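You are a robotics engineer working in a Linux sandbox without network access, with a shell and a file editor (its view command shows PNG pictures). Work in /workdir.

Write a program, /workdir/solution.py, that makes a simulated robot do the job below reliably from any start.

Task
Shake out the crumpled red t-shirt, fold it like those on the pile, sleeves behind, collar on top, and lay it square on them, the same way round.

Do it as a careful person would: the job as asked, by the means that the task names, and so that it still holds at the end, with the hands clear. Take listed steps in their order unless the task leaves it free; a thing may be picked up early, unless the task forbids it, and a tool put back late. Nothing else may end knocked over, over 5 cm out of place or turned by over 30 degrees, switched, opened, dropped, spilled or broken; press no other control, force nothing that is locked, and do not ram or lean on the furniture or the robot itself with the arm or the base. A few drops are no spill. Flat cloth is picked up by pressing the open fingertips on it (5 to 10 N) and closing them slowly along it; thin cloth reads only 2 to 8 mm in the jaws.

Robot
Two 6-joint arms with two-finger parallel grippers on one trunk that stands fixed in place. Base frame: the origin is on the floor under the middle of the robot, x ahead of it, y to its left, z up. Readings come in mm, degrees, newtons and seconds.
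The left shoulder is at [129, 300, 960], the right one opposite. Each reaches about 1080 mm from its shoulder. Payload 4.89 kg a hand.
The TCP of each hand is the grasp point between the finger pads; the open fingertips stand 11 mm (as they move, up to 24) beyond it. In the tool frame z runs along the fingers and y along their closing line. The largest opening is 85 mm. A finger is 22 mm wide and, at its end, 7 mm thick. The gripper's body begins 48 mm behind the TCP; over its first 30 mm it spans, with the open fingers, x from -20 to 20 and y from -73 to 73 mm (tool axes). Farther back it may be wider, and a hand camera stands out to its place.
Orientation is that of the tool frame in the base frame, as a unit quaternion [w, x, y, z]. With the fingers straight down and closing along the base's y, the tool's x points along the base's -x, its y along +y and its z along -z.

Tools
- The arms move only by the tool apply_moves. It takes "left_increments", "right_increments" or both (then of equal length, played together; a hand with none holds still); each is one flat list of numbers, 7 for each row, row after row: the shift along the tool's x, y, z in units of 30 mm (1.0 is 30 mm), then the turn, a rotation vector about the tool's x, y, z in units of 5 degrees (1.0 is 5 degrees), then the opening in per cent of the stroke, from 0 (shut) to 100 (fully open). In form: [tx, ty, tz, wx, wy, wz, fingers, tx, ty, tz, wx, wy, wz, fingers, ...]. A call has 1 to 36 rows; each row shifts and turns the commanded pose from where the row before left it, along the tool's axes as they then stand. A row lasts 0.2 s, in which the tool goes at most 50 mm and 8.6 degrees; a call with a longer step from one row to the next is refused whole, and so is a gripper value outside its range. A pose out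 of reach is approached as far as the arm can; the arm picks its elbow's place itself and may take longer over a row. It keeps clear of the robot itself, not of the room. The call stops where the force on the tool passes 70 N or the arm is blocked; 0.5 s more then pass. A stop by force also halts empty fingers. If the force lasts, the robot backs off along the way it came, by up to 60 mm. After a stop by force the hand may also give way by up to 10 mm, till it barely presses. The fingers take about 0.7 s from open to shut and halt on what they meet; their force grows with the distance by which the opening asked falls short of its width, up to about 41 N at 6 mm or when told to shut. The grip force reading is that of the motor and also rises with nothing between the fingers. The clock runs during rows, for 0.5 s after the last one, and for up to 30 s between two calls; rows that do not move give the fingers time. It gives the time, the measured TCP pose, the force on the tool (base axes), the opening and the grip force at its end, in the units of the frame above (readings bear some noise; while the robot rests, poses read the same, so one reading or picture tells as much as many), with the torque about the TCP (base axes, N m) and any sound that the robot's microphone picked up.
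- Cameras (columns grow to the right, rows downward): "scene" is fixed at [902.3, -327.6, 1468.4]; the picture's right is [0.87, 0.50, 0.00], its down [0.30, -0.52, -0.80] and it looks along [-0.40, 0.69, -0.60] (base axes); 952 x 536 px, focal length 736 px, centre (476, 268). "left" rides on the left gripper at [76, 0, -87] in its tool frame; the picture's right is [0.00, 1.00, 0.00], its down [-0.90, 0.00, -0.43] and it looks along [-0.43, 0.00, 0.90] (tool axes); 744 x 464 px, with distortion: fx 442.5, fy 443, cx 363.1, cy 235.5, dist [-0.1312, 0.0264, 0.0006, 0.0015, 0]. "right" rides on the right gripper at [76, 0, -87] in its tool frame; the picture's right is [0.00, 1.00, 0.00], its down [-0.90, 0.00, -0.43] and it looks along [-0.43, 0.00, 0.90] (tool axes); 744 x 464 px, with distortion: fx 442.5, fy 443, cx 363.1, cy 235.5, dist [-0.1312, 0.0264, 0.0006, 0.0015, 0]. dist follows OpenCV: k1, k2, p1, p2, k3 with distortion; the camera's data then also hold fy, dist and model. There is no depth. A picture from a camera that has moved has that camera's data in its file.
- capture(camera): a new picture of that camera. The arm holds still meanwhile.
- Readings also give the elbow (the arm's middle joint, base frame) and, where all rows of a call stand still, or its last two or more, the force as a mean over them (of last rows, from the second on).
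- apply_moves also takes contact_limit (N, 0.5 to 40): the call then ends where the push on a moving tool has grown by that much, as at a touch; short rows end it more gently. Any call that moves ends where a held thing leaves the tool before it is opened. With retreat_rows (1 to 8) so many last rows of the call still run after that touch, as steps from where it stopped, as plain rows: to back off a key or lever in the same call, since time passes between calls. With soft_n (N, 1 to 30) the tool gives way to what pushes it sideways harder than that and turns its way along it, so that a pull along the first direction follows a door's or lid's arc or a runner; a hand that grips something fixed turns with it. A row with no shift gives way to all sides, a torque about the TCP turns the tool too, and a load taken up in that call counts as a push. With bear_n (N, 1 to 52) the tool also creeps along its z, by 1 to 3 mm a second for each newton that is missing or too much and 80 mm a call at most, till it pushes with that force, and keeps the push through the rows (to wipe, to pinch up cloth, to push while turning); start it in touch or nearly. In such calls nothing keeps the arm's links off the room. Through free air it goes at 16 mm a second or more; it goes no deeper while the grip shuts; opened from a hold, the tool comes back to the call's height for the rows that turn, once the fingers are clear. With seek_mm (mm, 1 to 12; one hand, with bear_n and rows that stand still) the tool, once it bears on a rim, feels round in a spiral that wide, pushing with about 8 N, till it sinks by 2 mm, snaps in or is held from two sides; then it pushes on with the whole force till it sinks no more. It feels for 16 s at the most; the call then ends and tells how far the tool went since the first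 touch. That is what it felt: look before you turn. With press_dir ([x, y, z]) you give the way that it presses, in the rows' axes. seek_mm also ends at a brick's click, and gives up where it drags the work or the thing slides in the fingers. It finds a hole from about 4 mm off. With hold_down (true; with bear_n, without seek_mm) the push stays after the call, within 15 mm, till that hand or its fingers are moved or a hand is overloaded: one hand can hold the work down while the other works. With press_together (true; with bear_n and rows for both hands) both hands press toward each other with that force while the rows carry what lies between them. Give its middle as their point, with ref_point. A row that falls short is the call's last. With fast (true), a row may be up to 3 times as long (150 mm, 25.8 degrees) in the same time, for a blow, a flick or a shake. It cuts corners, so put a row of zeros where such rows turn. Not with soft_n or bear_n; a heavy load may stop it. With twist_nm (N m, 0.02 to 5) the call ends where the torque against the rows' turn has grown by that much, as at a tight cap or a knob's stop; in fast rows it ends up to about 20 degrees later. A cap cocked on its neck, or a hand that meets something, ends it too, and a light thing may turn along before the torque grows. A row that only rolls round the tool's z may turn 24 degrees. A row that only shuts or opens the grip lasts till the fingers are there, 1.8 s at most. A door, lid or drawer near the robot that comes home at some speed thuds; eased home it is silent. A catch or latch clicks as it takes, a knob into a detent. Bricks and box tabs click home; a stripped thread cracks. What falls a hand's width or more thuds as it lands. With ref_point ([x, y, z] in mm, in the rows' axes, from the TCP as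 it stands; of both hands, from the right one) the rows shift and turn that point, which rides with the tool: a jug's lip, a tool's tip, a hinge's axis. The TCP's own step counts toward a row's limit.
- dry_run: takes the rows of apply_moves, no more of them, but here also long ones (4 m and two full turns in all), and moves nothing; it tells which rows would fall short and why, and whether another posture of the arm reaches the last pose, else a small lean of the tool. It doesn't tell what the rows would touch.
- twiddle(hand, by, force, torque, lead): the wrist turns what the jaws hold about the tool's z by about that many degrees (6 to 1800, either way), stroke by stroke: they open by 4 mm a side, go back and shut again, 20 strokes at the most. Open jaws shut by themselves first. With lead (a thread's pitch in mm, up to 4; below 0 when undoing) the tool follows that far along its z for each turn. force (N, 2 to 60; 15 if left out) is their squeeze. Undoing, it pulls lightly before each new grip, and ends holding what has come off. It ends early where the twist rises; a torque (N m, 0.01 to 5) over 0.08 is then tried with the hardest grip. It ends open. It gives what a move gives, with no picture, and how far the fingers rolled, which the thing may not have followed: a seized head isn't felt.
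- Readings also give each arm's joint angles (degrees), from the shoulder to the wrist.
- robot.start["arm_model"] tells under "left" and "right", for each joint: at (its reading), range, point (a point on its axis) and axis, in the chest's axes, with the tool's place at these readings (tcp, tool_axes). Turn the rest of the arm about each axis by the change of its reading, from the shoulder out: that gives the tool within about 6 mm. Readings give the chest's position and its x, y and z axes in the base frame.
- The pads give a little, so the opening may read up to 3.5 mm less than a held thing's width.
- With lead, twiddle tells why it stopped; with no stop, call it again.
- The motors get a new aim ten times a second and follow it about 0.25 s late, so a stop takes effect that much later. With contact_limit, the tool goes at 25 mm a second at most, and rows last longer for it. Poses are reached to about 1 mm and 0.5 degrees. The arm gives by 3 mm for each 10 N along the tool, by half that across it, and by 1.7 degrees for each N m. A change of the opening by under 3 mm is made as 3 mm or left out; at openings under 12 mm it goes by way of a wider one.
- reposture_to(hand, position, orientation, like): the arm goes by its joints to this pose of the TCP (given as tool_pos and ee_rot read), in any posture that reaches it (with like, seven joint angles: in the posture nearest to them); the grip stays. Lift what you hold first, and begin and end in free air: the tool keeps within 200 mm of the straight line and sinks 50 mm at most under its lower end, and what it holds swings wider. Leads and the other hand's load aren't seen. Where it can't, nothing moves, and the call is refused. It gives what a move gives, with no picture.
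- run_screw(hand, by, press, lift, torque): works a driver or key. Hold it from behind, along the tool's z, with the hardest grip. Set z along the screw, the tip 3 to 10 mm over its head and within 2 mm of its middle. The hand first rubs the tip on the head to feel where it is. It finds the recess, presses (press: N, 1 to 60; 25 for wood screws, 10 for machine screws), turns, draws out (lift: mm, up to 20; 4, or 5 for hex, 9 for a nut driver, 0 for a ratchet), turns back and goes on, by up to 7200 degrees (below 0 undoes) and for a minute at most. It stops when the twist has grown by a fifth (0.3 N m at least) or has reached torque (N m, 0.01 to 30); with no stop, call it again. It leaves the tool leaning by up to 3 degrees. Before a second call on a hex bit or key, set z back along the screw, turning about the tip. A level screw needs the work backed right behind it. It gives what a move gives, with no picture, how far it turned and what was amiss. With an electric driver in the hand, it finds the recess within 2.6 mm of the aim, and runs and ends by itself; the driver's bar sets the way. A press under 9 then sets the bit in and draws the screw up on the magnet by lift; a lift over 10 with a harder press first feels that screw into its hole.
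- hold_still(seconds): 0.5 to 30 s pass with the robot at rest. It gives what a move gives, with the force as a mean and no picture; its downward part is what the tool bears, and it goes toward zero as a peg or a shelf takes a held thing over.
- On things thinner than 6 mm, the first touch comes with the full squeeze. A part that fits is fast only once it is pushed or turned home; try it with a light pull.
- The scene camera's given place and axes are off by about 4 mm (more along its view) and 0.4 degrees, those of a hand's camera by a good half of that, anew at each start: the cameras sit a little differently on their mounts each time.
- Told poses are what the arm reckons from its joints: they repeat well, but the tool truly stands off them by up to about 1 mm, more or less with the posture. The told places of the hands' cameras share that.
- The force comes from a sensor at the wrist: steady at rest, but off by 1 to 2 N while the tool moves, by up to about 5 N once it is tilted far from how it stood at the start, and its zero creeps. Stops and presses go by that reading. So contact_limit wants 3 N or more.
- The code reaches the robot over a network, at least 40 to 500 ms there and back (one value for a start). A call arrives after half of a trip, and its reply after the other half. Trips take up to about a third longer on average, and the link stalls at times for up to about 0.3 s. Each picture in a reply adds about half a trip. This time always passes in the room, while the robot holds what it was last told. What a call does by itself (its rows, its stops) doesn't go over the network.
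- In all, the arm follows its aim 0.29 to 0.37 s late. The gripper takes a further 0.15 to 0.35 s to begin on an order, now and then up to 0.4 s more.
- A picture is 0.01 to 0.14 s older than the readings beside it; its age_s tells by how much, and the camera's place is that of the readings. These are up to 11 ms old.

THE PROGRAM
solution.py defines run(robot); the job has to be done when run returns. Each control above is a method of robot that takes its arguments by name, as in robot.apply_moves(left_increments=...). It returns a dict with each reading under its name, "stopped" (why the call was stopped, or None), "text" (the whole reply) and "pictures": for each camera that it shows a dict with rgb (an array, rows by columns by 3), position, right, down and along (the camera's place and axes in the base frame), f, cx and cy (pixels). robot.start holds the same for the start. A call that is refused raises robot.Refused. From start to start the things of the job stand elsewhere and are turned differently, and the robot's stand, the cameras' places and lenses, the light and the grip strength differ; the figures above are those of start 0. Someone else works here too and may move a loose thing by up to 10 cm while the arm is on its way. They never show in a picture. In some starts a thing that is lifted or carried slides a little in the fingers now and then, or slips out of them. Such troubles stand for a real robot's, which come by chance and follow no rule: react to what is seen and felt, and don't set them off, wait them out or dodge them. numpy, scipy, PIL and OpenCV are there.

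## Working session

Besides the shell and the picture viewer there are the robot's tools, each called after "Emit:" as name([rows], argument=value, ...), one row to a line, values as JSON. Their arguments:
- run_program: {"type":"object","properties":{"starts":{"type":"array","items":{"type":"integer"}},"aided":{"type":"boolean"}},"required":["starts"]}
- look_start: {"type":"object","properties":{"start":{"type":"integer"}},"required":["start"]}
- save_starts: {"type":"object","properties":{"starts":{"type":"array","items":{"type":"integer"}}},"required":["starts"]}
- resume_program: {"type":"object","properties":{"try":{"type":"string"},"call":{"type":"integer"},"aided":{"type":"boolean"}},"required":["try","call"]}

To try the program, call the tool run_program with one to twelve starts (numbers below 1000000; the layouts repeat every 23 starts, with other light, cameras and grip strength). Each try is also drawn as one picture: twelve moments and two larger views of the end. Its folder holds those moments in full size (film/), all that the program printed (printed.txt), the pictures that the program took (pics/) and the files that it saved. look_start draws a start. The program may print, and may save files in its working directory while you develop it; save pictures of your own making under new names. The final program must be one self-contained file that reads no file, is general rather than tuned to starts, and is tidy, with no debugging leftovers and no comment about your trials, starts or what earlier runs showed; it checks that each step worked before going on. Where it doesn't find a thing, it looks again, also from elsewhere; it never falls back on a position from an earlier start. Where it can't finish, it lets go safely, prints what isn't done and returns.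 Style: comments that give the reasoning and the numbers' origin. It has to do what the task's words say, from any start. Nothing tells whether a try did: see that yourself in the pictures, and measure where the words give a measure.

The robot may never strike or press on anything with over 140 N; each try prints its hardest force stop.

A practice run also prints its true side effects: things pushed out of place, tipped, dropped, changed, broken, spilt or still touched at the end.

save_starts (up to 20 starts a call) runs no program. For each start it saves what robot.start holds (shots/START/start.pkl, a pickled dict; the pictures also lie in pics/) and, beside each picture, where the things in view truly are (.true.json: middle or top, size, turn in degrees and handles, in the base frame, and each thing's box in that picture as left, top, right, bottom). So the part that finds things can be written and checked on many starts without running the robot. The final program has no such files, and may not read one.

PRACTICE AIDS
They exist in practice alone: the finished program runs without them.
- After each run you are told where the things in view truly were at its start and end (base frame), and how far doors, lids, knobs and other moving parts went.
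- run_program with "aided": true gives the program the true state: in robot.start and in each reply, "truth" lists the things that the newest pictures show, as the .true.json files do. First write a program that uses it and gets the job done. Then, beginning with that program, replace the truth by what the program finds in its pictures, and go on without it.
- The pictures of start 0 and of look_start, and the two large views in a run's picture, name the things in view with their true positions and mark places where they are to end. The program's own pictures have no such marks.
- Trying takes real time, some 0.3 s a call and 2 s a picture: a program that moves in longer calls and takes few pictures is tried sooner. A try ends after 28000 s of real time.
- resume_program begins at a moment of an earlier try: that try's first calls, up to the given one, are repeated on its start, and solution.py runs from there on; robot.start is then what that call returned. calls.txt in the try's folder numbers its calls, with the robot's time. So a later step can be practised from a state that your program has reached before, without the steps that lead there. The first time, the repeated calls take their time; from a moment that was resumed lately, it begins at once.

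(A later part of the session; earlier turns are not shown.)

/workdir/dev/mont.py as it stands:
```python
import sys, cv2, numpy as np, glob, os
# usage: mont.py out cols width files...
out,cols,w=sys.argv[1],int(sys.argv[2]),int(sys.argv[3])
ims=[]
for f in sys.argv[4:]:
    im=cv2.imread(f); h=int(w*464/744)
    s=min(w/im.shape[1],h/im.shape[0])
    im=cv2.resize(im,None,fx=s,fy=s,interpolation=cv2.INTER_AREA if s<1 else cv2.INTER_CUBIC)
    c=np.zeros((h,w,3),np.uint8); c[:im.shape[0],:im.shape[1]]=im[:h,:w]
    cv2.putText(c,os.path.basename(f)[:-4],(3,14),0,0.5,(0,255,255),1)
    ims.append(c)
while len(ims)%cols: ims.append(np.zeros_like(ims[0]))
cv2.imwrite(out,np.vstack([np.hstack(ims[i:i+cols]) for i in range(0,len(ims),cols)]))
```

```bash
cd /workdir; cat sol/b_vision.py; cat dev/mk.sh; cat dev/fin.sh; cat dev/log2.py; ls; ls tries* 2>/dev/null | head -30
```

```text
# ---------------------------------------------------------------------------------------------
# Seeing. Cloth that lies flat is measured on a map of the table, made from the hands' pictures.
# ---------------------------------------------------------------------------------------------

CELL = 2.0
MAP_X, MAP_Y = np.arange(400.0, 1400.0, CELL), np.arange(-700.0, 1000.0, CELL)
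MAP = np.stack(np.meshgrid(MAP_X, MAP_Y, indexing="ij"), -1)


def project(picture, points):
    """Pixel coordinates of points of the base frame; far outside for points not in view."""
    axes = np.array([picture[name] for name in ("right", "down", "along")])
    x, y, depth = np.moveaxis((np.asarray(points) - picture["position"]) @ axes.T, -1, 0)
    x, y = x / np.maximum(depth, 1e-3), y / np.maximum(depth, 1e-3)
    r2 = np.minimum(x * x + y * y, 2.0)
    k1, k2, p1, p2, k3 = picture.get("dist", np.zeros(5))
    radial = 1 + r2 * (k1 + r2 * (k2 + r2 * k3))
    u = picture["cx"] + picture["f"] * (x * radial + 2 * p1 * x * y + p2 * (r2 + 2 * x * x))
    v = picture["cy"] + picture.get("fy", picture["f"]) * (y * radial + p1 * (r2 + 2 * y * y) + 2 * p2 * x * y)
    return np.where((r2 < 2.0)[..., None], np.stack([u, v], -1), -1e4).astype(np.float32)


def colours(picture, places, height):
    """The picture's colours at a 2-D array of places at this height; black where it shows none."""
    image = cv2.GaussianBlur(np.asarray(picture["rgb"], np.float32), (0, 0), 0.7)
    points = np.dstack([places, np.full(places.shape[:2], height)])
    return cv2.remap(image, project(picture, points), None, cv2.INTER_LINEAR)


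def redness(rgb):
    """About 0.5 on the shirts, in light and shade, 0.05 on walls and floor, -0.2 on the table."""
    return (rgb[..., 0] - (rgb[..., 1] + rgb[..., 2]) / 2) / (rgb[..., 0] + 20.0) * 0.85


def is_red(rgb):
    return (redness(rgb) > 0.2) & (rgb[..., 2] > 0.7 * rgb[..., 1])


def is_table(rgb):
    """Blueness is judged against the table's own in this picture: the cameras' casts differ."""
    blueness = (rgb[..., 2] - rgb[..., 0]) / (rgb[..., 2] + rgb[..., 0] + 10.0)
    seen = (rgb.sum(-1) > 0) & ~is_red(rgb)
    own = np.percentile(blueness[seen], 85) if seen.any() else 1.0
    return seen & (blueness > own - 0.085)


def disc(diameter):
    cells = 2 * int(diameter / CELL / 2) + 1
    return cv2.getStructuringElement(cv2.MORPH_ELLIPSE, (cells, cells))


def morph(mask, operation, diameter):
    return cv2.morphologyEx(mask.astype(np.uint8), operation, disc(diameter)).astype(bool)


def largest(mask):
    labels, count = ndimage.label(mask)
    return labels == 1 + np.bincount(labels.ravel())[1:].argmax() if count else mask


def outline(mask):
    """The border of the mask's largest part in mm, a point every 2 mm, anticlockwise."""
    contour = max(cv2.findContours(mask.astype(np.uint8), cv2.RETR_EXTERNAL, cv2.CHAIN_APPROX_NONE)[0], key=len)
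    points = ndimage.gaussian_filter1d(MAP[contour[:, 0, 1], contour[:, 0, 0]], 1.0, axis=0, mode="wrap")
    run = np.r_[0, np.cumsum(np.linalg.norm(np.diff(points, axis=0), axis=1))]
    points = np.stack([np.interp(np.arange(0, run[-1], 2.0), run, column) for column in points.T], -1)
    return points if cv2.contourArea(points.astype(np.float32), True) > 0 else points[::-1]


def lookup(layer, points):
    cells = np.moveaxis((np.asarray(points)[..., :2] - MAP[0, 0]) / CELL, -1, 0)
    return ndimage.map_coordinates(layer, cells, order=0, mode="nearest")


def map_of(pictures, height):
    """Where the plane at this height shows red, and where bare table. The rest is hidden or beyond.

    A heap's sides spread over the table differently in each picture, so a place counts as red
    only if no picture shows the table there."""
    views = [colours(picture, MAP, height) for picture in pictures]
    bare = np.any([morph(is_table(view), cv2.MORPH_OPEN, 6) for view in views], 0)
    red = np.any([is_red(view) for view in views], 0) & ~bare
    return morph(morph(red, cv2.MORPH_CLOSE, 6), cv2.MORPH_OPEN, 6), bare


def corners_of(border, span=36.0):
    """The outline's convex corners, sharpest first, as (tip, direction into the cloth, angle)."""
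    shift = int(span / 2)
    ahead, behind = np.roll(border, -shift, 0) - border, np.roll(border, shift, 0) - border
    first = np.arctan2(ahead[:, 1], ahead[:, 0])
    angle = (np.arctan2(behind[:, 1], behind[:, 0]) - first) % (2 * np.pi)
    peaks = np.flatnonzero((angle == ndimage.minimum_filter1d(angle, shift, mode="wrap")) & (angle < 2.6))
    return [(border[i], heading(np.degrees(first[i] + angle[i] / 2))[:2], np.degrees(angle[i]))
            for i in peaks[np.argsort(angle[peaks])]]


def left_of(direction):
    return np.array([-direction[1], direction[0]])


def azimuth_of(direction):
    return np.degrees(np.arctan2(direction[1], direction[0]))


def local(points, origin, up):
    """Points as (along up, to its left) from origin."""
    return (points - origin) @ np.array([up, left_of(up)]).T


def grid(origin, up, across, along):
    return origin + across[:, None, None] * left_of(up) + along[None, :, None] * up


def fit_line(points, way):
    """A point of the line, its direction (about as way) and how far the points stray from it."""
    vx, vy, x, y = cv2.fitLine(points.astype(np.float32), cv2.DIST_HUBER, 2.0, 0.01, 0.01).ravel().astype(float)
    direction = np.array([vx, vy]) * np.copysign(1, np.dot([vx, vy], way))
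    return np.array([x, y]), direction, np.percentile(abs((points - [x, y]) @ left_of(direction)), 90)


def crossing(mask, origin, direction):
    """Where the line through origin enters and leaves the mask, as two points."""
    run = np.arange(-700.0, 700.0)
    inside = run[largest(lookup(mask, origin + np.outer(run, direction)))]
    return origin + np.outer(inside[[0, -1]] if len(inside) else [0, 0], direction)


def crossings(mask, origin, direction, offsets):
    """The entries and the exits of lines that run so far to the left of that one."""
    return np.stack([crossing(mask, origin + offset * left_of(direction), direction) for offset in offsets], 1)


def fit_corner(picture, tip, inward):
    """Fits a cloth corner of 84 to 100 degrees that lies on the table to the picture near tip.

    Returns the misfit (the edges' mean distance, about 0.5 mm for a hem corner), the tip and the
    direction into the cloth."""
    steps = np.arange(-66.0, 67.0, 1.5)
    places = grid(tip, inward, steps, steps)
    rgb = colours(picture, places, TABLE + 3)
    seen = rgb.sum(-1) > 0
    if seen[20:-20, 20:-20].mean() < 0.7:
        return np.inf, tip, inward
    places, red, radius = places[seen], is_red(rgb)[seen], 42.0

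    def misfit(pose):
        along, across = local(places, pose[:2], heading(pose[2])[:2]).T
        half = np.radians(np.clip(pose[3], 84, 100) / 2)
        wedge = np.clip((along * np.sin(half) - abs(across) * np.cos(half)) / 1.5 + 0.5, 0, 1)
        wrong = abs(wedge - red) @ np.clip(radius - np.hypot(along, across), 0, 1)
        return wrong * 1.5 ** 2 / (2 * radius) + max(0.0, np.linalg.norm(pose[:2] - tip) - 20)

    start = np.r_[tip, azimuth_of(inward), 94]
    fit = optimize.minimize(misfit, start, method="Nelder-Mead",
                            options=dict(initial_simplex=start + 5 * np.eye(5, 4), xatol=0.4, fatol=0.02))
    return fit.fun, fit.x[:2], heading(fit.x[2])[:2]


def roughness(picture, tip, inward):
    """How fast the brightness changes just inside a corner, in thousandths for each mm.

    A corner that lies flat is evenly lit (about 4); one made by a fold is round and shaded (7 and up)."""
    first, second = (unit(inward + side * 0.9 * left_of(inward)) for side in (1, -1))
    steps = np.arange(5.0, 37.0)
    rgb = colours(picture, tip + steps[:, None, None] * first + steps[None, :, None] * second, TABLE + 3)
    light = ndimage.gaussian_filter(np.log(rgb[..., 0] + 10), 2.5, mode="nearest")
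    return 1000 * np.hypot(*np.gradient(light)).mean()


def rate_corner(pictures, border, tip, inward):
    """How unlike a hem corner this corner of the outline looks, with its fitted tip and direction."""
    fits = [(picture, *fit_corner(picture, tip, inward)) for picture in pictures]
    fits = [(4 * misfit + roughness(picture, *pose), *pose) for picture, misfit, *pose in fits if misfit < np.inf]
    if not fits:
        return np.inf, tip, inward
    costs, tips, inwards = (np.array(column) for column in zip(*fits))
    tip, inward = tips.mean(0), unit(inwards.sum(0))
    # Hem and side seam run on straight for longer than the 170 mm of a sleeve's end.
    nearest = spatial.cKDTree(border)
    edges = [[tip + k * heading(azimuth_of(inward) + side * half)[:2] for k in range(20, 300, 10)]
             for side in (1, -1) for half in (42, 46, 50)]
    straight = (nearest.query(np.array(edges))[0] < 10).mean(1).reshape(2, 3).max(1).mean()
    return costs.mean() - 8 * straight, tip, inward


def find_neckline(picture, height, near, up):
    """Looks for the seam of the front neckband within 90 mm to either side of near.

    The collar's far edge may lie 35 mm short of near or, if it is tucked under, 55 mm beyond.
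    Returns its score and the middle of the collar's far edge. The score is the mean depth of the
    dark line in units of the picture's grain: over 2 on a front, about 1 on a back or plain cloth."""
    rgb = colours(picture, grid(near, up, np.arange(-190.0, 191.0), np.arange(-150.0, 81.0)), height)
    inside = ndimage.binary_erosion(is_red(ndimage.gaussian_filter(rgb, (2, 2, 0))), iterations=5)
    if inside.sum() < 5000:
        return 0.0, near
    light = np.log(rgb.sum(-1) + 10)
    light -= ndimage.gaussian_filter(light, 6)
    bends = np.array([inside * ndimage.gaussian_filter(light, 1.6, order=o) for o in ((2, 0), (1, 1), (0, 2))])
    bends /= max(1.48 * np.median(abs(bends[2][inside])), 3e-4)
    sweep = np.radians(np.arange(-72, 73, 2.0))
    best = 0.0, near
    for turn in np.arange(-12, 13, 4):
        # Half width and depth of the arc: on the flat shirt, and drawn together by wrinkles.
        for wide, deep in ((86, 85), (80, 85), (86, 77), (80, 92), (72, 88)):
            arc = local(np.c_[wide * np.sin(sweep), -deep * np.cos(sweep) ** 1.3], 0, heading(turn)[:2])
            total, shown = 0, 0
            for (u, v), tangent in zip(np.round(arc).astype(int), np.gradient(arc, axis=0)):
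                a, b = left_of(unit(tangent))
                window = np.s_[..., 100 + u:281 + u, 115 + v:206 + v]
                total = total + np.clip(np.tensordot([a * a, 2 * a * b, b * b], bends[window], 1), -3, 3)
                shown = shown + inside[window]
            # Scaled so that grain alone scores alike however much of the arc lies on the cloth.
            scores = total / np.sqrt(np.maximum(shown, len(arc) / 2) * len(arc))
            i, j = np.unravel_index(scores.argmax(), scores.shape)
            if scores[i, j] > best[0]:
                best = scores[i, j], near + (i - 90) * left_of(up) + (j - 35) * up
    return best


def find_pile(picture):
    """The middle of the pile and the way its collars point, or None.

    The pile is the red thing farthest to the right. It is measured from its right and its near
    edge, because the loose shirt may touch it on the left."""
    red = morph(map_of([picture], PILE_TOP)[0] & (MAP[..., 0] > 560), cv2.MORPH_OPEN, 100)
    if not red.any():
        return None
    red &= MAP[..., 1] < MAP[red][:, 1].min() + PILE_WIDTH
    point, up, stray = fit_line(crossings(red, MAP[red].mean(0), EY[:2], range(-100, 101, 10))[0], EX[:2])
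    near, far = np.median(crossings(red, point, up, np.arange(-50, 51, 10) + PILE_WIDTH / 2), 1)
    # The outline takes in the pile's near side (14 mm) and cuts off the collar's tips (12 mm).
    middle = (near + far) / 2 + 13 * up
    fits = stray < 8 and abs(np.linalg.norm(far - near) - PILE_LENGTH) < 30
    return (middle, up) if fits and find_neckline(picture, PILE_TOP, far, up)[0] > NECKLINE_SCORE else None
#!/bin/bash
# mk.sh [log]
cd /workdir
cat sol/a_motion.py sol/b_vision.py sol/c_job.py > solution.py
[ "$1" = log ] && cat dev/log2.py >> solution.py
python3 -m py_compile solution.py && rm -rf __pycache__
#!/bin/bash
# fin.sh batch start:pileY[:dx] ...  -> out/a.png (finals) out/b.png (packets) out/c.png (flats)
B=$1; shift; F=""; P=""; L=""
for a in "$@"; do IFS=: read s y dx <<< "$a"; dx=${dx:-0}; d=runs/${B}_start$s/pics
  F="$F $(ls $d/*_right.png | tail -1):$((610+dx)):$((1080+dx)):$((y-200)):$((y+200)):797"
  py=$((y+158)); [ $py -lt -85 ] && py=-85
  P="$P $(ls $d/*_left.png | tail -2 | head -1):500:1100:$((py-75)):$((py+475)):748"
  ly=$((y+400)); [ $ly -lt 130 ] && ly=130
  L="$L $(ls $d/*_left.png | tail -3 | head -1):520:1200:$((ly-370)):$((ly+390)):743"
done
python3 dev/o.py out/a.png 0.8 3 $F; python3 dev/o.py out/b.png 1.1 3 $P; python3 dev/o.py out/c.png 1.5 3 $L


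# ---- development logging (not part of the final program)
import time, traceback
LOG = open("log.txt", "w"); T0 = time.time()
def note(*a):
    def f(v):
        if isinstance(v, np.ndarray):
            if v.size and abs(v).max() <= 1.0001: v = v * 100
            return np.array2string(v.round(), separator=",", max_line_width=999).replace(" ", "").replace(".", "").replace("\n", "")
        if isinstance(v, (float, np.floating)): return f"{v:.1f}"
        if isinstance(v, (tuple, list)): return "(" + " ".join(map(f, v)) + ")"
        return str(v)
    LOG.write(" ".join(map(f, a)) + "\n"); LOG.flush()
class Logged:
    def __init__(s, robot):
        s.robot, s.start, s.Refused, s.n = robot, robot.start, robot.Refused, 0
    def who(s):
        return "/".join(f.name for f in traceback.extract_stack() if f.filename.endswith("solution.py") and f.name not in ("who", "show", "apply_moves", "hold_still", "play", "move", "shift", "run", "<module>", "capture", "picture", "<listcomp>", "<genexpr>", "<lambda>", "work", "wrapped"))
    def show(s, r, n):
        s.n += 1
        extra = [l for l in r["text"].split("\n") if l and not any(k in l for k in ("_pos", "_rot", "_force", "mean force", "torque", "width", "joint angles", "elbow", "chest", "allow a turn")) and not l.startswith("t:")]
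        note(f"[{s.n} t={r['t']} r={time.time()-T0:.0f} n={n}]", s.who(), *[v for h in HANDS for v in (h[0].upper(), np.array(r[h + '_tool_pos']), r[h + '_width'], np.array(r[h + '_contact_force']) * 1.001)], (r["stopped"] or "")[:90], *[e[:160] for e in extra])
        return r
    def apply_moves(s, **k):
        return s.show(s.robot.apply_moves(**k), len(k.get("left_increments") or k["right_increments"]) // 7)
    def hold_still(s, **k):
        return s.show(s.robot.hold_still(**k), 0)
    def capture(s, **k):
        r = s.robot.capture(**k); s.n += 1
        note(f"  {s.n} pic", k["camera"])
        return r
def spy(name, show=lambda a, r: r, owner=None):
    f = getattr(owner, name) if owner else globals()[name]
    def wrapped(*a, **k):
        r = f(*a, **k)
        v = show(a, r)
        if v is not None: note("    ", name, v)
        return r
    if owner: setattr(owner, name, wrapped)
    else: globals()[name] = wrapped
spy("find_neckline"); spy("find_pile"); spy("fit_line"); spy("rate_corner"); spy("fit_corner")
spy("plan", lambda a, r: (a[1], "FAULT", max(f for _, _, f in r)) if max(f for _, _, f in r) > 0 else None, Arms)
spy("measure_packet", owner=Job)
TIME_LIMIT = 230
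_print = print
def print(*a):
    _print(*a); note("PRINT", *a)
    if isinstance(a[0], Exception) and not isinstance(a[0], Setback): note(traceback.format_exc())
_run = run
def run(robot):
    try: _run(Logged(robot))
    except Exception: note(traceback.format_exc()); raise
dev
out
pics
runs
shots
sol
sol_016
sol_017
solution.py
start0
```

```bash
cd /workdir; dev/fin.sh 017 27:-283 29:-283 32:-233 34:-183 35:-233 51:-283:50; ls runs | tail -14; ls runs/017_start29 runs/017_start29/film; cat dev/o.py
```

```text
015_start1
015_start3
016_start25
016_start28
016_start30
016_start33
016_start37
016_start43
017_start27
017_start29
017_start32
017_start34
017_start35
017_start51
runs/017_start29:
calls.txt
film
film.png
log.txt
pics
printed.txt
solution.py

runs/017_start29/film:
00_0s.png
01_13s.png
02_38s.png
03_49s.png
04_59s.png
05_80s.png
06_93s.png
07_114s.png
08_129s.png
09_145s.png
10_175s.png
11_190s.png
import sys; sys.path.insert(0,'dev'); import geo, numpy as np, cv2
# usage: o.py out res cols  file:x0:x1:y0:y1[:z] ...
out,res,cols=sys.argv[1],float(sys.argv[2]),int(sys.argv[3]); ims=[]
for a in sys.argv[4:]:
    f,*n=a.split(':'); n=list(map(float,n)); z=n[4] if len(n)>4 else 743
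    im=geo.ortho(geo.load(f),z,n[1],n[0],n[3],n[2],res).astype(float)
    im=np.clip((im-20)*1.35,0,255).astype(np.uint8)
    im=np.ascontiguousarray(im)
    for x in range(400,1400,50):
        r=int((n[1]-x)/res)
        if 0<=r<im.shape[0]:
            im[r,::8]=(255,255,0)
            if x%100==0: cv2.putText(im,str(x),(0,r-2),0,0.4,(255,255,0),1)
    for y in range(-700,1000,50):
        c=int((n[3]-y)/res)
        if 0<=c<im.shape[1]:
            im[::8,c]=(255,255,0)
            if y%100==0: cv2.putText(im,str(y),(c+1,10),0,0.4,(255,255,0),1)
    cv2.putText(im,f.split('/')[1][4:]+' '+f.split('/')[-1][:-4],(40,im.shape[0]-6),0,0.45,(0,255,255),1)
    ims.append(im)
H=max(i.shape[0] for i in ims); W=max(i.shape[1] for i in ims)
ims=[np.pad(i,((0,H-i.shape[0]),(0,W-i.shape[1]+4),(0,0))) for i in ims]
while len(ims)%cols: ims.append(np.zeros_like(ims[0]))
geo.save(out,np.vstack([np.hstack(ims[i:i+cols]) for i in range(0,len(ims),cols)]))
```

View /workdir/out/a.png

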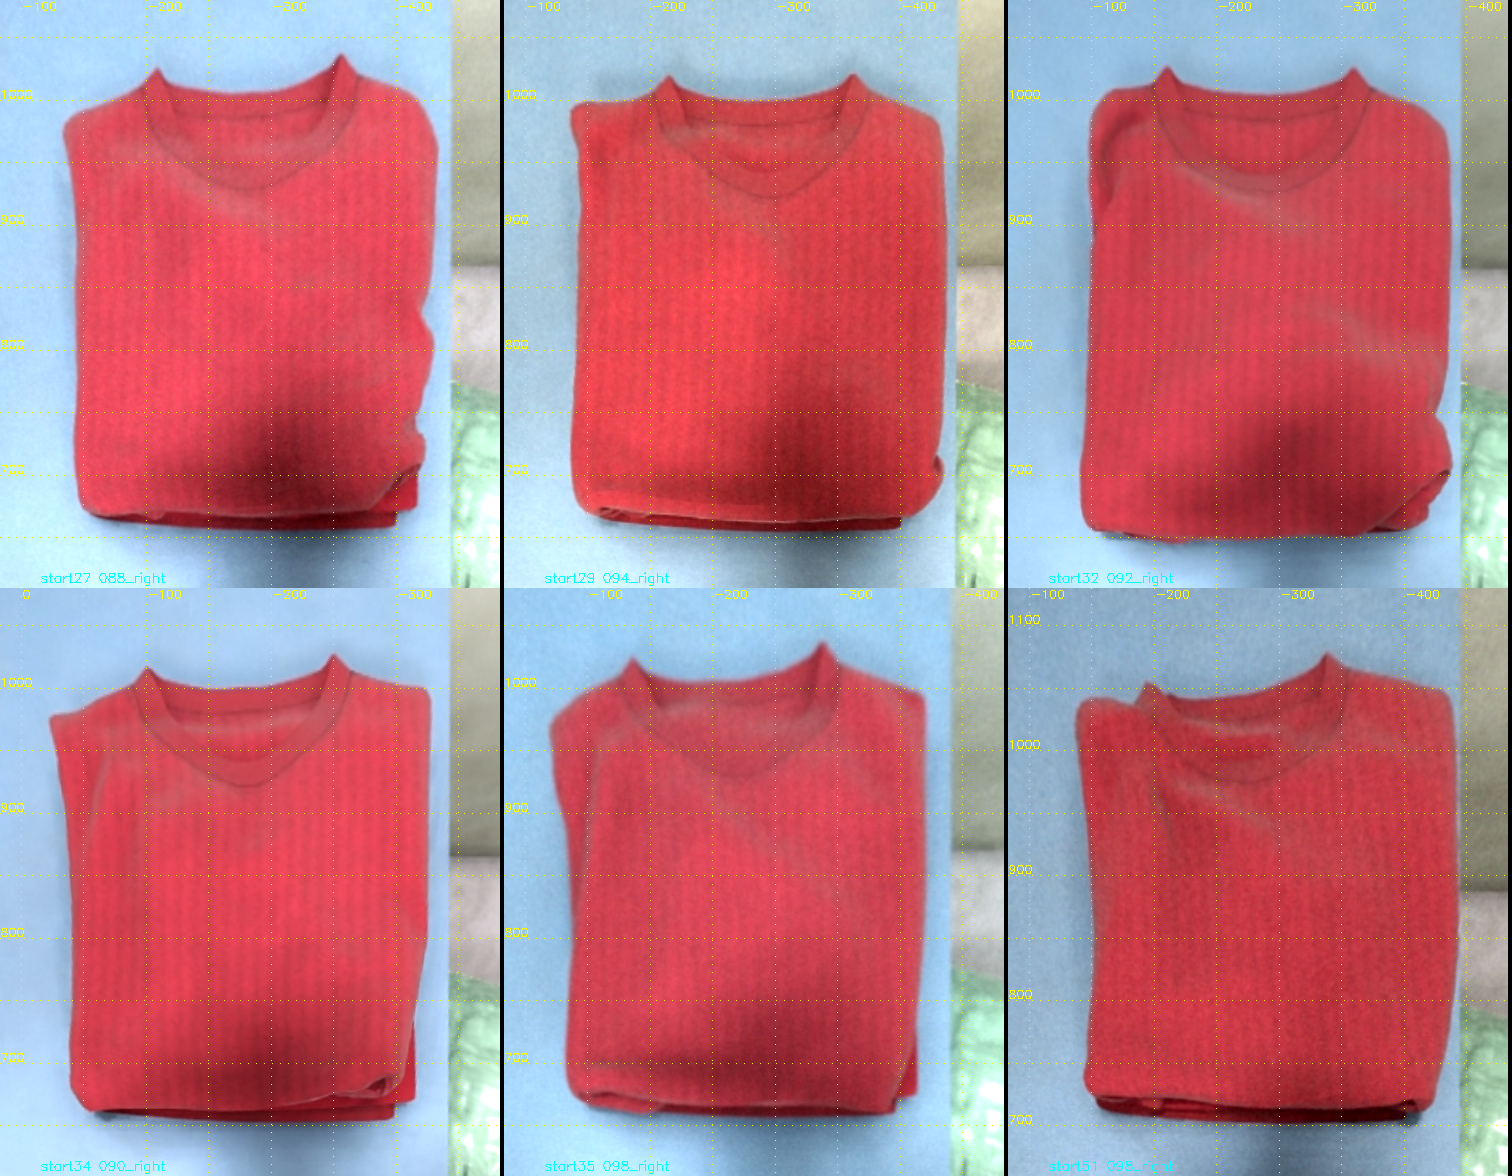

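```bash
cd /workdir; cat runs/017_start29/printed.txt; ls runs/017_start29/pics | tail -8; grep -n "fold_onto_pile\|inspect\|measure_packet" runs/017_start29/log.txt | cut -c1-200
```

```text
The shirt lies folded on the pile.
071_left.json
071_left.png
072_right.json
072_right.png
093_left.json
093_left.png
094_right.json
094_right.png
72:[50 t=137.2 r=1570 n=8] fold_onto_pile/measure_packet/look L [650,161,1283] 85.3 [-70,50,-20] R [632,-269,1294] 85.3 [-10,-20,-20] 
80:     measure_packet ([752,-49] [759,298])
81:[53 t=143.0 r=1581 n=11] fold_onto_pile/pinch L [905,260,780] 52.5 [60,0,-30] R [900,18,779] 52.5 [0,-0,-1] 
82:[54 t=145.3 r=1590 n=7] fold_onto_pile/pinch L [905,260,780] 52.5 [30,0,-50] R [899,17,767] 52.5 [0,-0,1] stopped in row 7 (right hand): the force on the tool changed by as much as was asked; the  
83:[55 t=147.8 r=1605 n=7] fold_onto_pile/pinch L [905,260,765] 52.5 [-0,0,2] R [899,17,768] 52.5 [40,-20,30] stopped in row 7 (left hand): the force on the tool changed by as much as was asked; the c
84:[56 t=151.3 r=1640 n=4] fold_onto_pile/pinch L [905,260,768] 3.5 [-1,1,7] R [900,18,770] 6.7 [-1,-1,6] 
85:[57 t=154.3 r=1669 n=4] fold_onto_pile/pinch L [904,260,774] 51.6 [40,-10,-10] R [900,18,770] 6.7 [-1,-1,6] 
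86:[58 t=157.1 r=1695 n=1] fold_onto_pile/pinch L [904,260,779] 59.7 [0,-1,-1] R [900,18,770] 6.7 [-1,-1,6] 
87:[59 t=159.4 r=1715 n=7] fold_onto_pile/pinch L [905,259,764] 60.0 [0,0,1] R [900,18,770] 6.4 [-0,-0,2] stopped in row 7 (left hand): the force on the tool changed by as much as was asked; the c sto
88:[60 t=165.9 r=1783 n=4] fold_onto_pile/pinch L [904,259,768] 7.2 [-1,-0,9] R [900,18,771] 6.4 [-0,-1,1] 
89:[61 t=167.8 r=1806 n=4] fold_onto_pile/carry L [905,263,903] 6.7 [0,-1,-1] R [894,18,906] 6.4 [-0,-0,-2] 
90:[62 t=172.5 r=1858 n=18] fold_onto_pile/carry L [693,-172,1344] 6.7 [2,-1,-1] R [924,-214,1342] 6.1 [-3,-3,-6] 
91:[63 t=175.2 r=1885 n=8] fold_onto_pile/shake L [694,-172,1344] 6.7 [1,-1,-1] R [925,-213,1341] 6.1 [-2,-3,-5] 
92:[64 t=179.6 r=1930 n=12] fold_onto_pile/carry L [695,-391,1090] 6.4 [-1,-2,-2] R [929,-420,1104] 5.5 [-2,-1,-2] 
93:[65 t=183.1 r=1962 n=12] fold_onto_pile/carry L [699,-141,823] 6.4 [-80,-90,-70] R [935,-154,834] 5.2 [-2,-1,0] 
94:[66 t=186.0 r=1980 n=5] fold_onto_pile/let_go L [697,-96,892] 30.4 [-2,-0,-1] R [924,-139,914] 29.9 [-50,-90,-10] 
95:[67 t=189.1 r=1983 n=6] inspect/look L [690,118,1222] 85.3 [20,0,60] R [651,-284,1256] 85.3 [-50,-20,-20] 
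```

View /workdir/runs/017_start29/film.png

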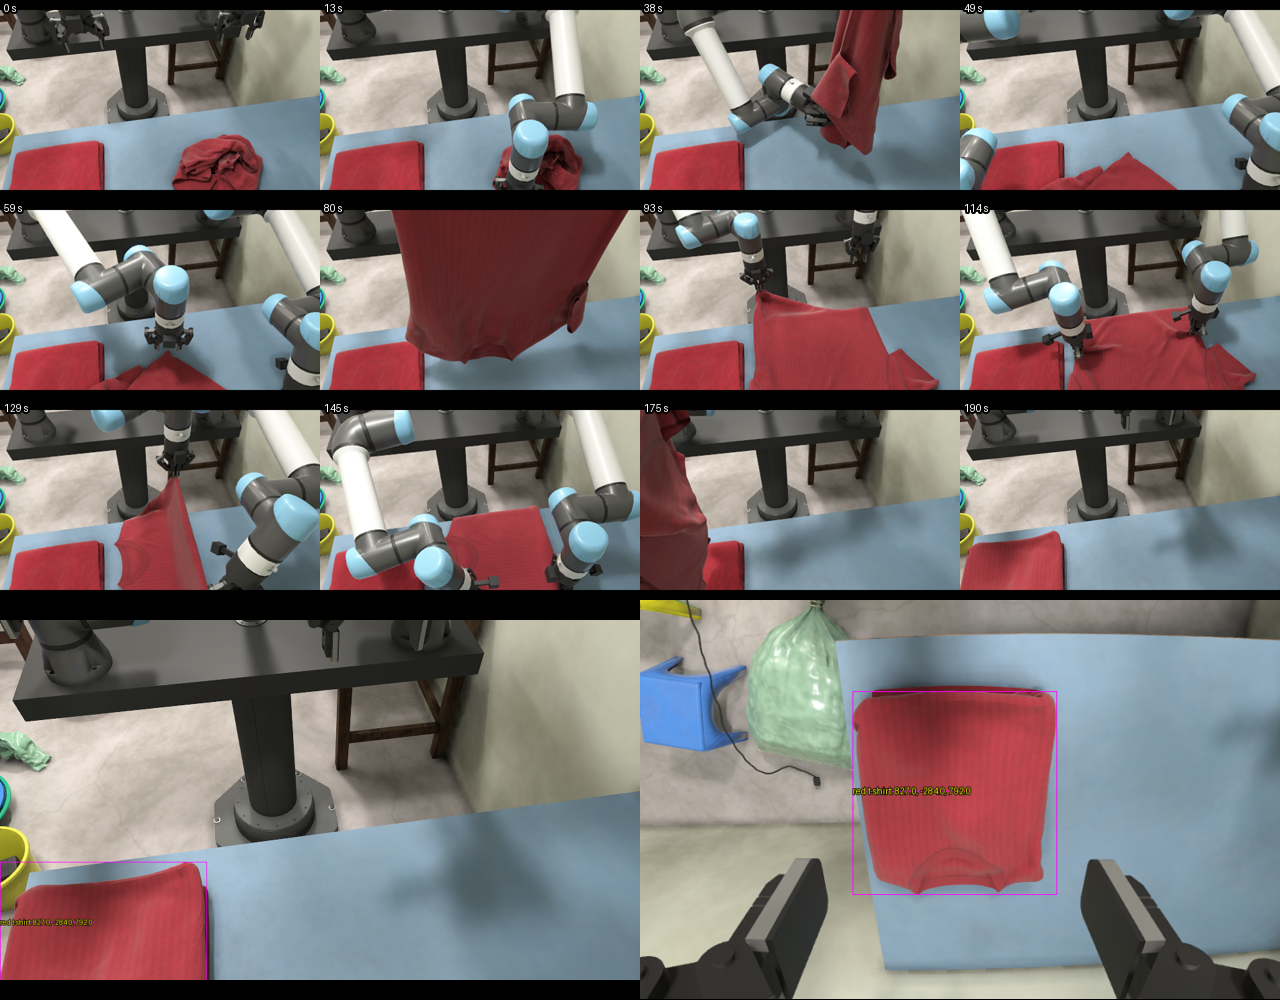

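```bash
cd /workdir; python3 dev/mont.py out/m.png 3 640 $(for s in 27 29 32 34 35 51; do ls runs/017_start$s/film/*.png | tail -1; done); python3 dev/mont.py out/n.png 3 640 $(for s in 27 29 32 34 35 51; do ls runs/017_start$s/pics/*_left.png | tail -1; done)
```

```text
(no output)
```

View /workdir/out/m.png

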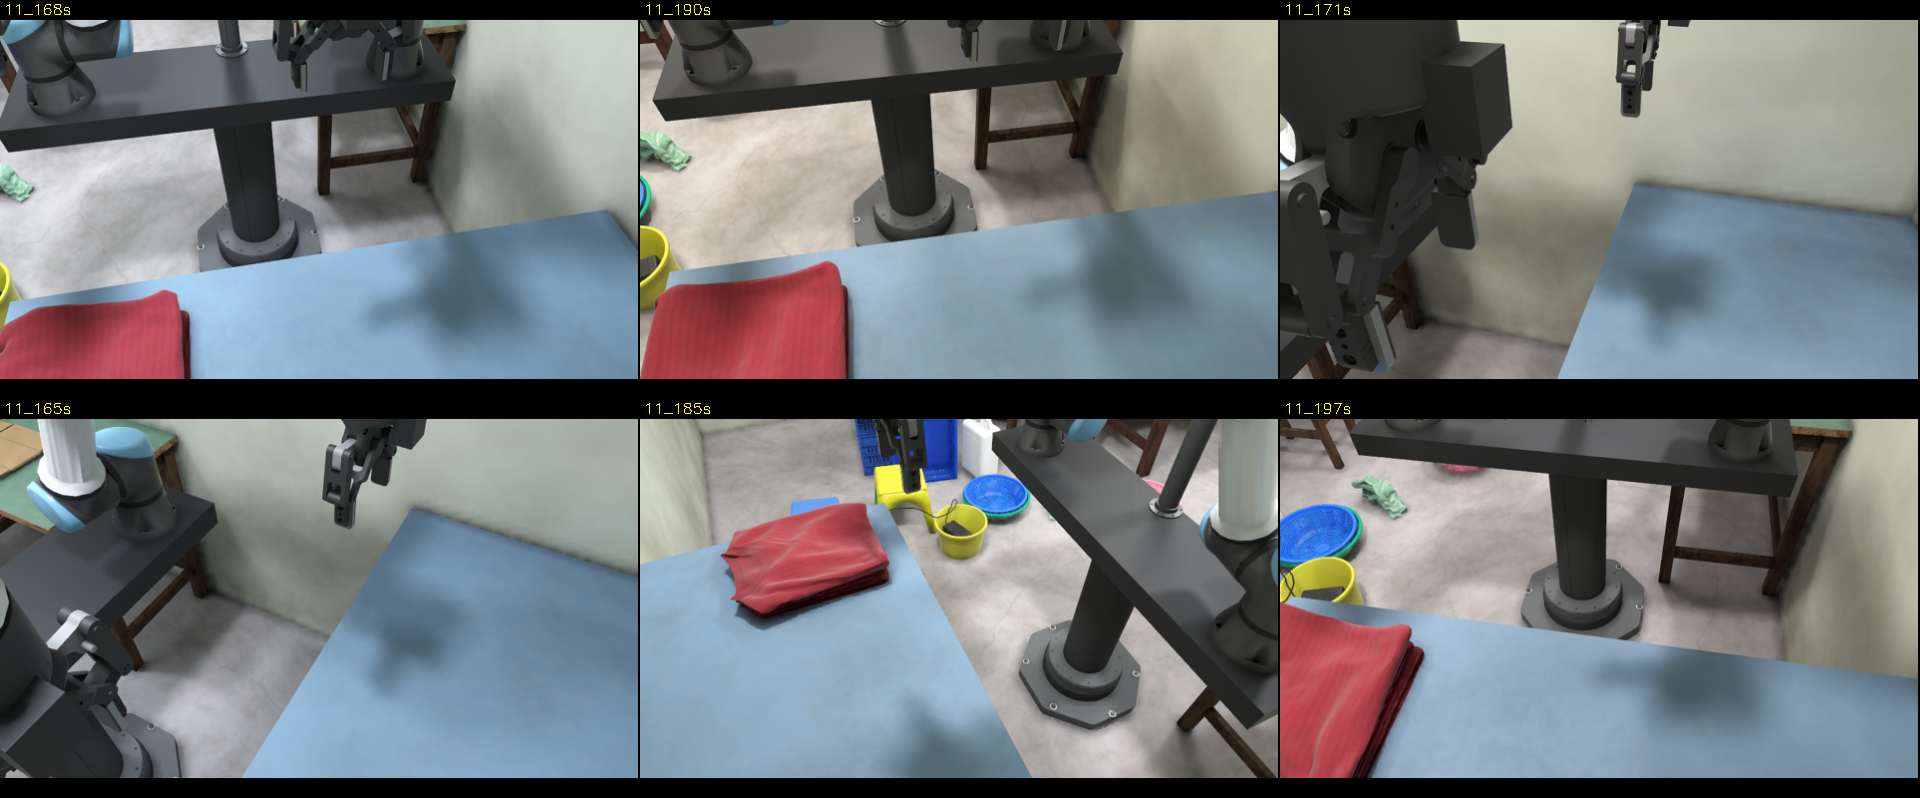

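View /workdir/out/n.png

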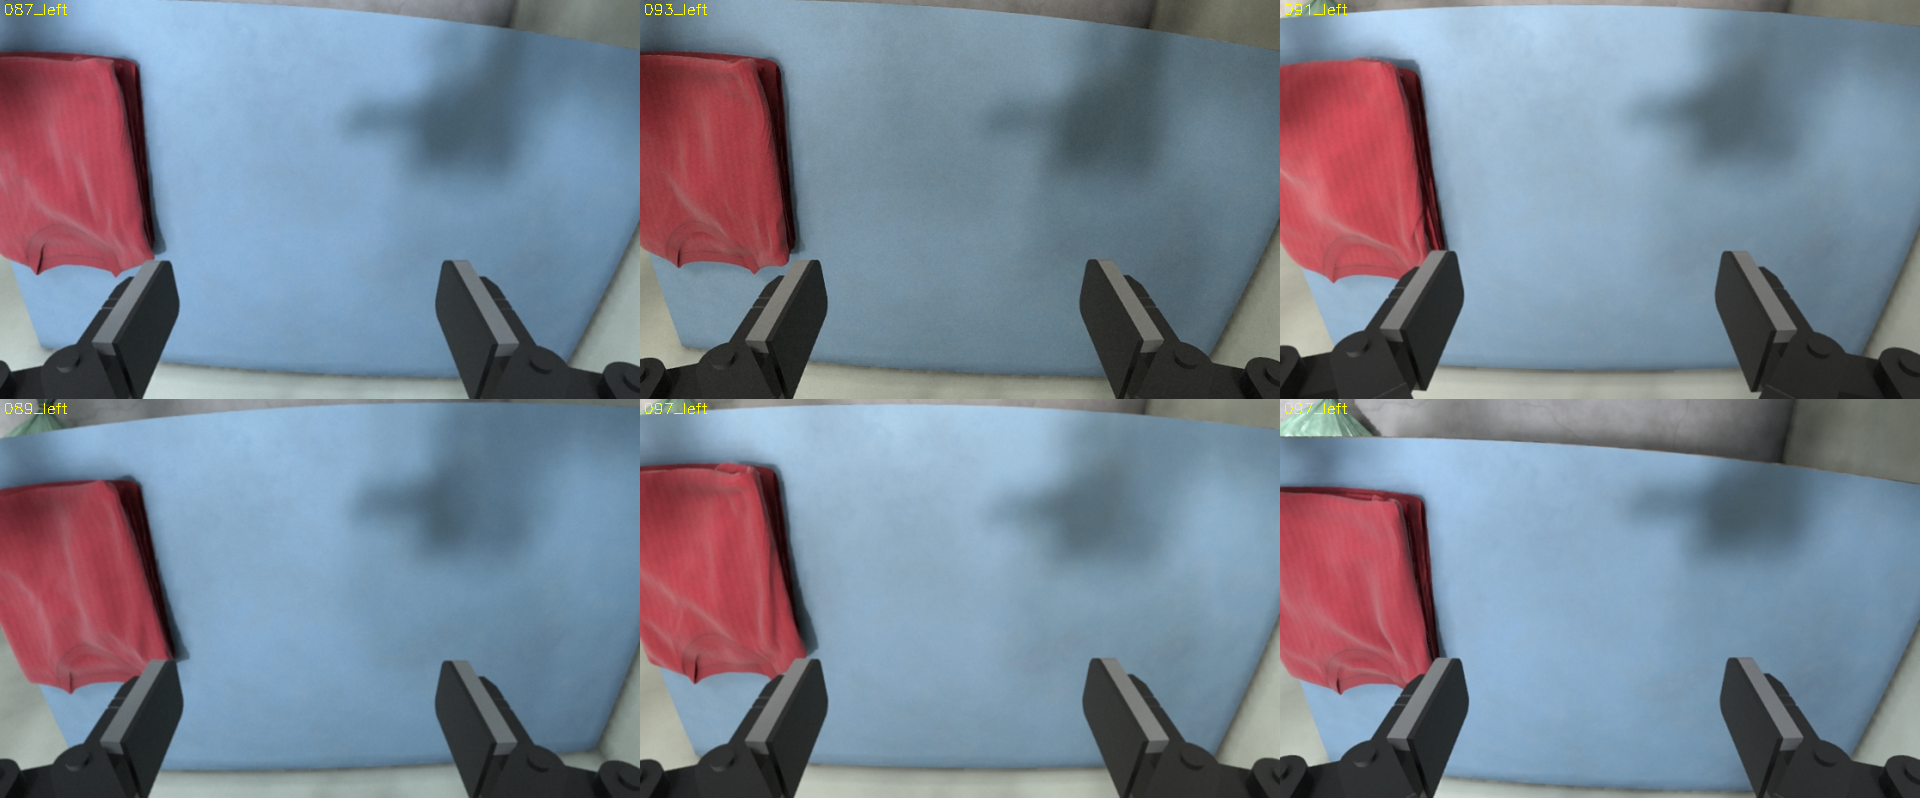

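```bash
cd /workdir; for s in 016_start25 016_start33 016_start43 017_start27 017_start29 017_start32 017_start34 017_start35 017_start51; do echo == $s; grep "measure_packet (" runs/$s/log.txt; grep "fold_onto_pile/\(pinch\|carry\|shake\)" runs/$s/log.txt | grep -v "stopped in" | awk '{printf "%s L %s R %s | ", substr($5,16), $8, $12} END {print ""}'; done
```

```text
== 016_start25
     measure_packet ([759,-46] [780,295] [-1,-100])
pinch L 52.1 R 52.3 | pinch L 5.5 R 6.5 | carry L 5.5 R 6.5 | carry L 5.5 R 4.8 | shake L 5.5 R 4.8 | carry L 5.3 R 4.8 | carry L 5.3 R 4.3 | 
== 016_start33
     measure_packet ([751,-42] [775,302] [-2,-100])
pinch L 52.1 R 52.1 | pinch L 7.3 R 7.6 | carry L 6.3 R 7.3 | carry L 5.9 R 6.9 | shake L 5.9 R 6.9 | carry L 5.9 R 5.9 | carry L 5.9 R 4.3 | 
== 016_start43
     measure_packet ([747,-58] [772,294] [-2,-100])
pinch L 52.4 R 52.4 | pinch L 4.8 R 7.1 | carry L 4.4 R 6.4 | carry L 4.4 R 6.0 | shake L 4.4 R 6.0 | carry L 4.4 R 6.0 | carry L 4.4 R 6.0 | 
== 017_start27
     measure_packet ([756,-55] [760,299])
pinch L 52.4 R 52.1 | pinch L 6.8 R 7.8 | carry L 3.7 R 6.8 | carry L 3.1 R 6.5 | shake L 3.1 R 6.5 | carry L 3.1 R 6.5 | carry L 3.1 R 6.5 | 
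== 017_start29
     measure_packet ([752,-49] [759,298])
pinch L 52.5 R 52.5 | pinch L 3.5 R 6.7 | pinch L 51.6 R 6.7 | pinch L 59.7 R 6.7 | pinch L 7.2 R 6.4 | carry L 6.7 R 6.4 | carry L 6.7 R 6.1 | shake L 6.7 R 6.1 | carry L 6.4 R 5.5 | carry L 6.4 R 5.2 | 
== 017_start32
     measure_packet ([737,-53] [749,305])
pinch L 52.5 R 52.5 | pinch L 7.7 R 5.1 | carry L 7.2 R 4.8 | carry L 6.4 R 4.8 | shake L 6.4 R 4.8 | carry L 6.4 R 4.8 | carry L 6.4 R 4.8 | 
== 017_start34
     measure_packet ([741,15] [753,357])
pinch L 52.5 R 52.5 | pinch L 6.3 R 7.7 | carry L 5.9 R 7.3 | carry L 4.5 R 6.3 | shake L 4.5 R 6.3 | carry L 4.5 R 5.9 | carry L 4.5 R 4.9 | 
== 017_start35
     measure_packet ([766,-26] [771,310])
pinch L 52.4 R 52.4 | pinch L 6.9 R 4.1 | pinch L 6.9 R 52.4 | pinch L 6.9 R 60.3 | pinch L 6.9 R 4.8 | carry L 6.9 R 4.8 | carry L 6.0 R 4.3 | shake L 6.0 R 4.3 | carry L 6.0 R 4.3 | carry L 6.0 R 4.3 | 
== 017_start51
     measure_packet ([765,-42] [771,301])
pinch L 51.9 R 52.4 | pinch L 6.0 R 5.6 | carry L 5.2 R 5.2 | carry L 4.8 R 4.8 | shake L 4.8 R 4.8 | carry L 4.8 R 4.8 | carry L 4.8 R 4.8 | 
```

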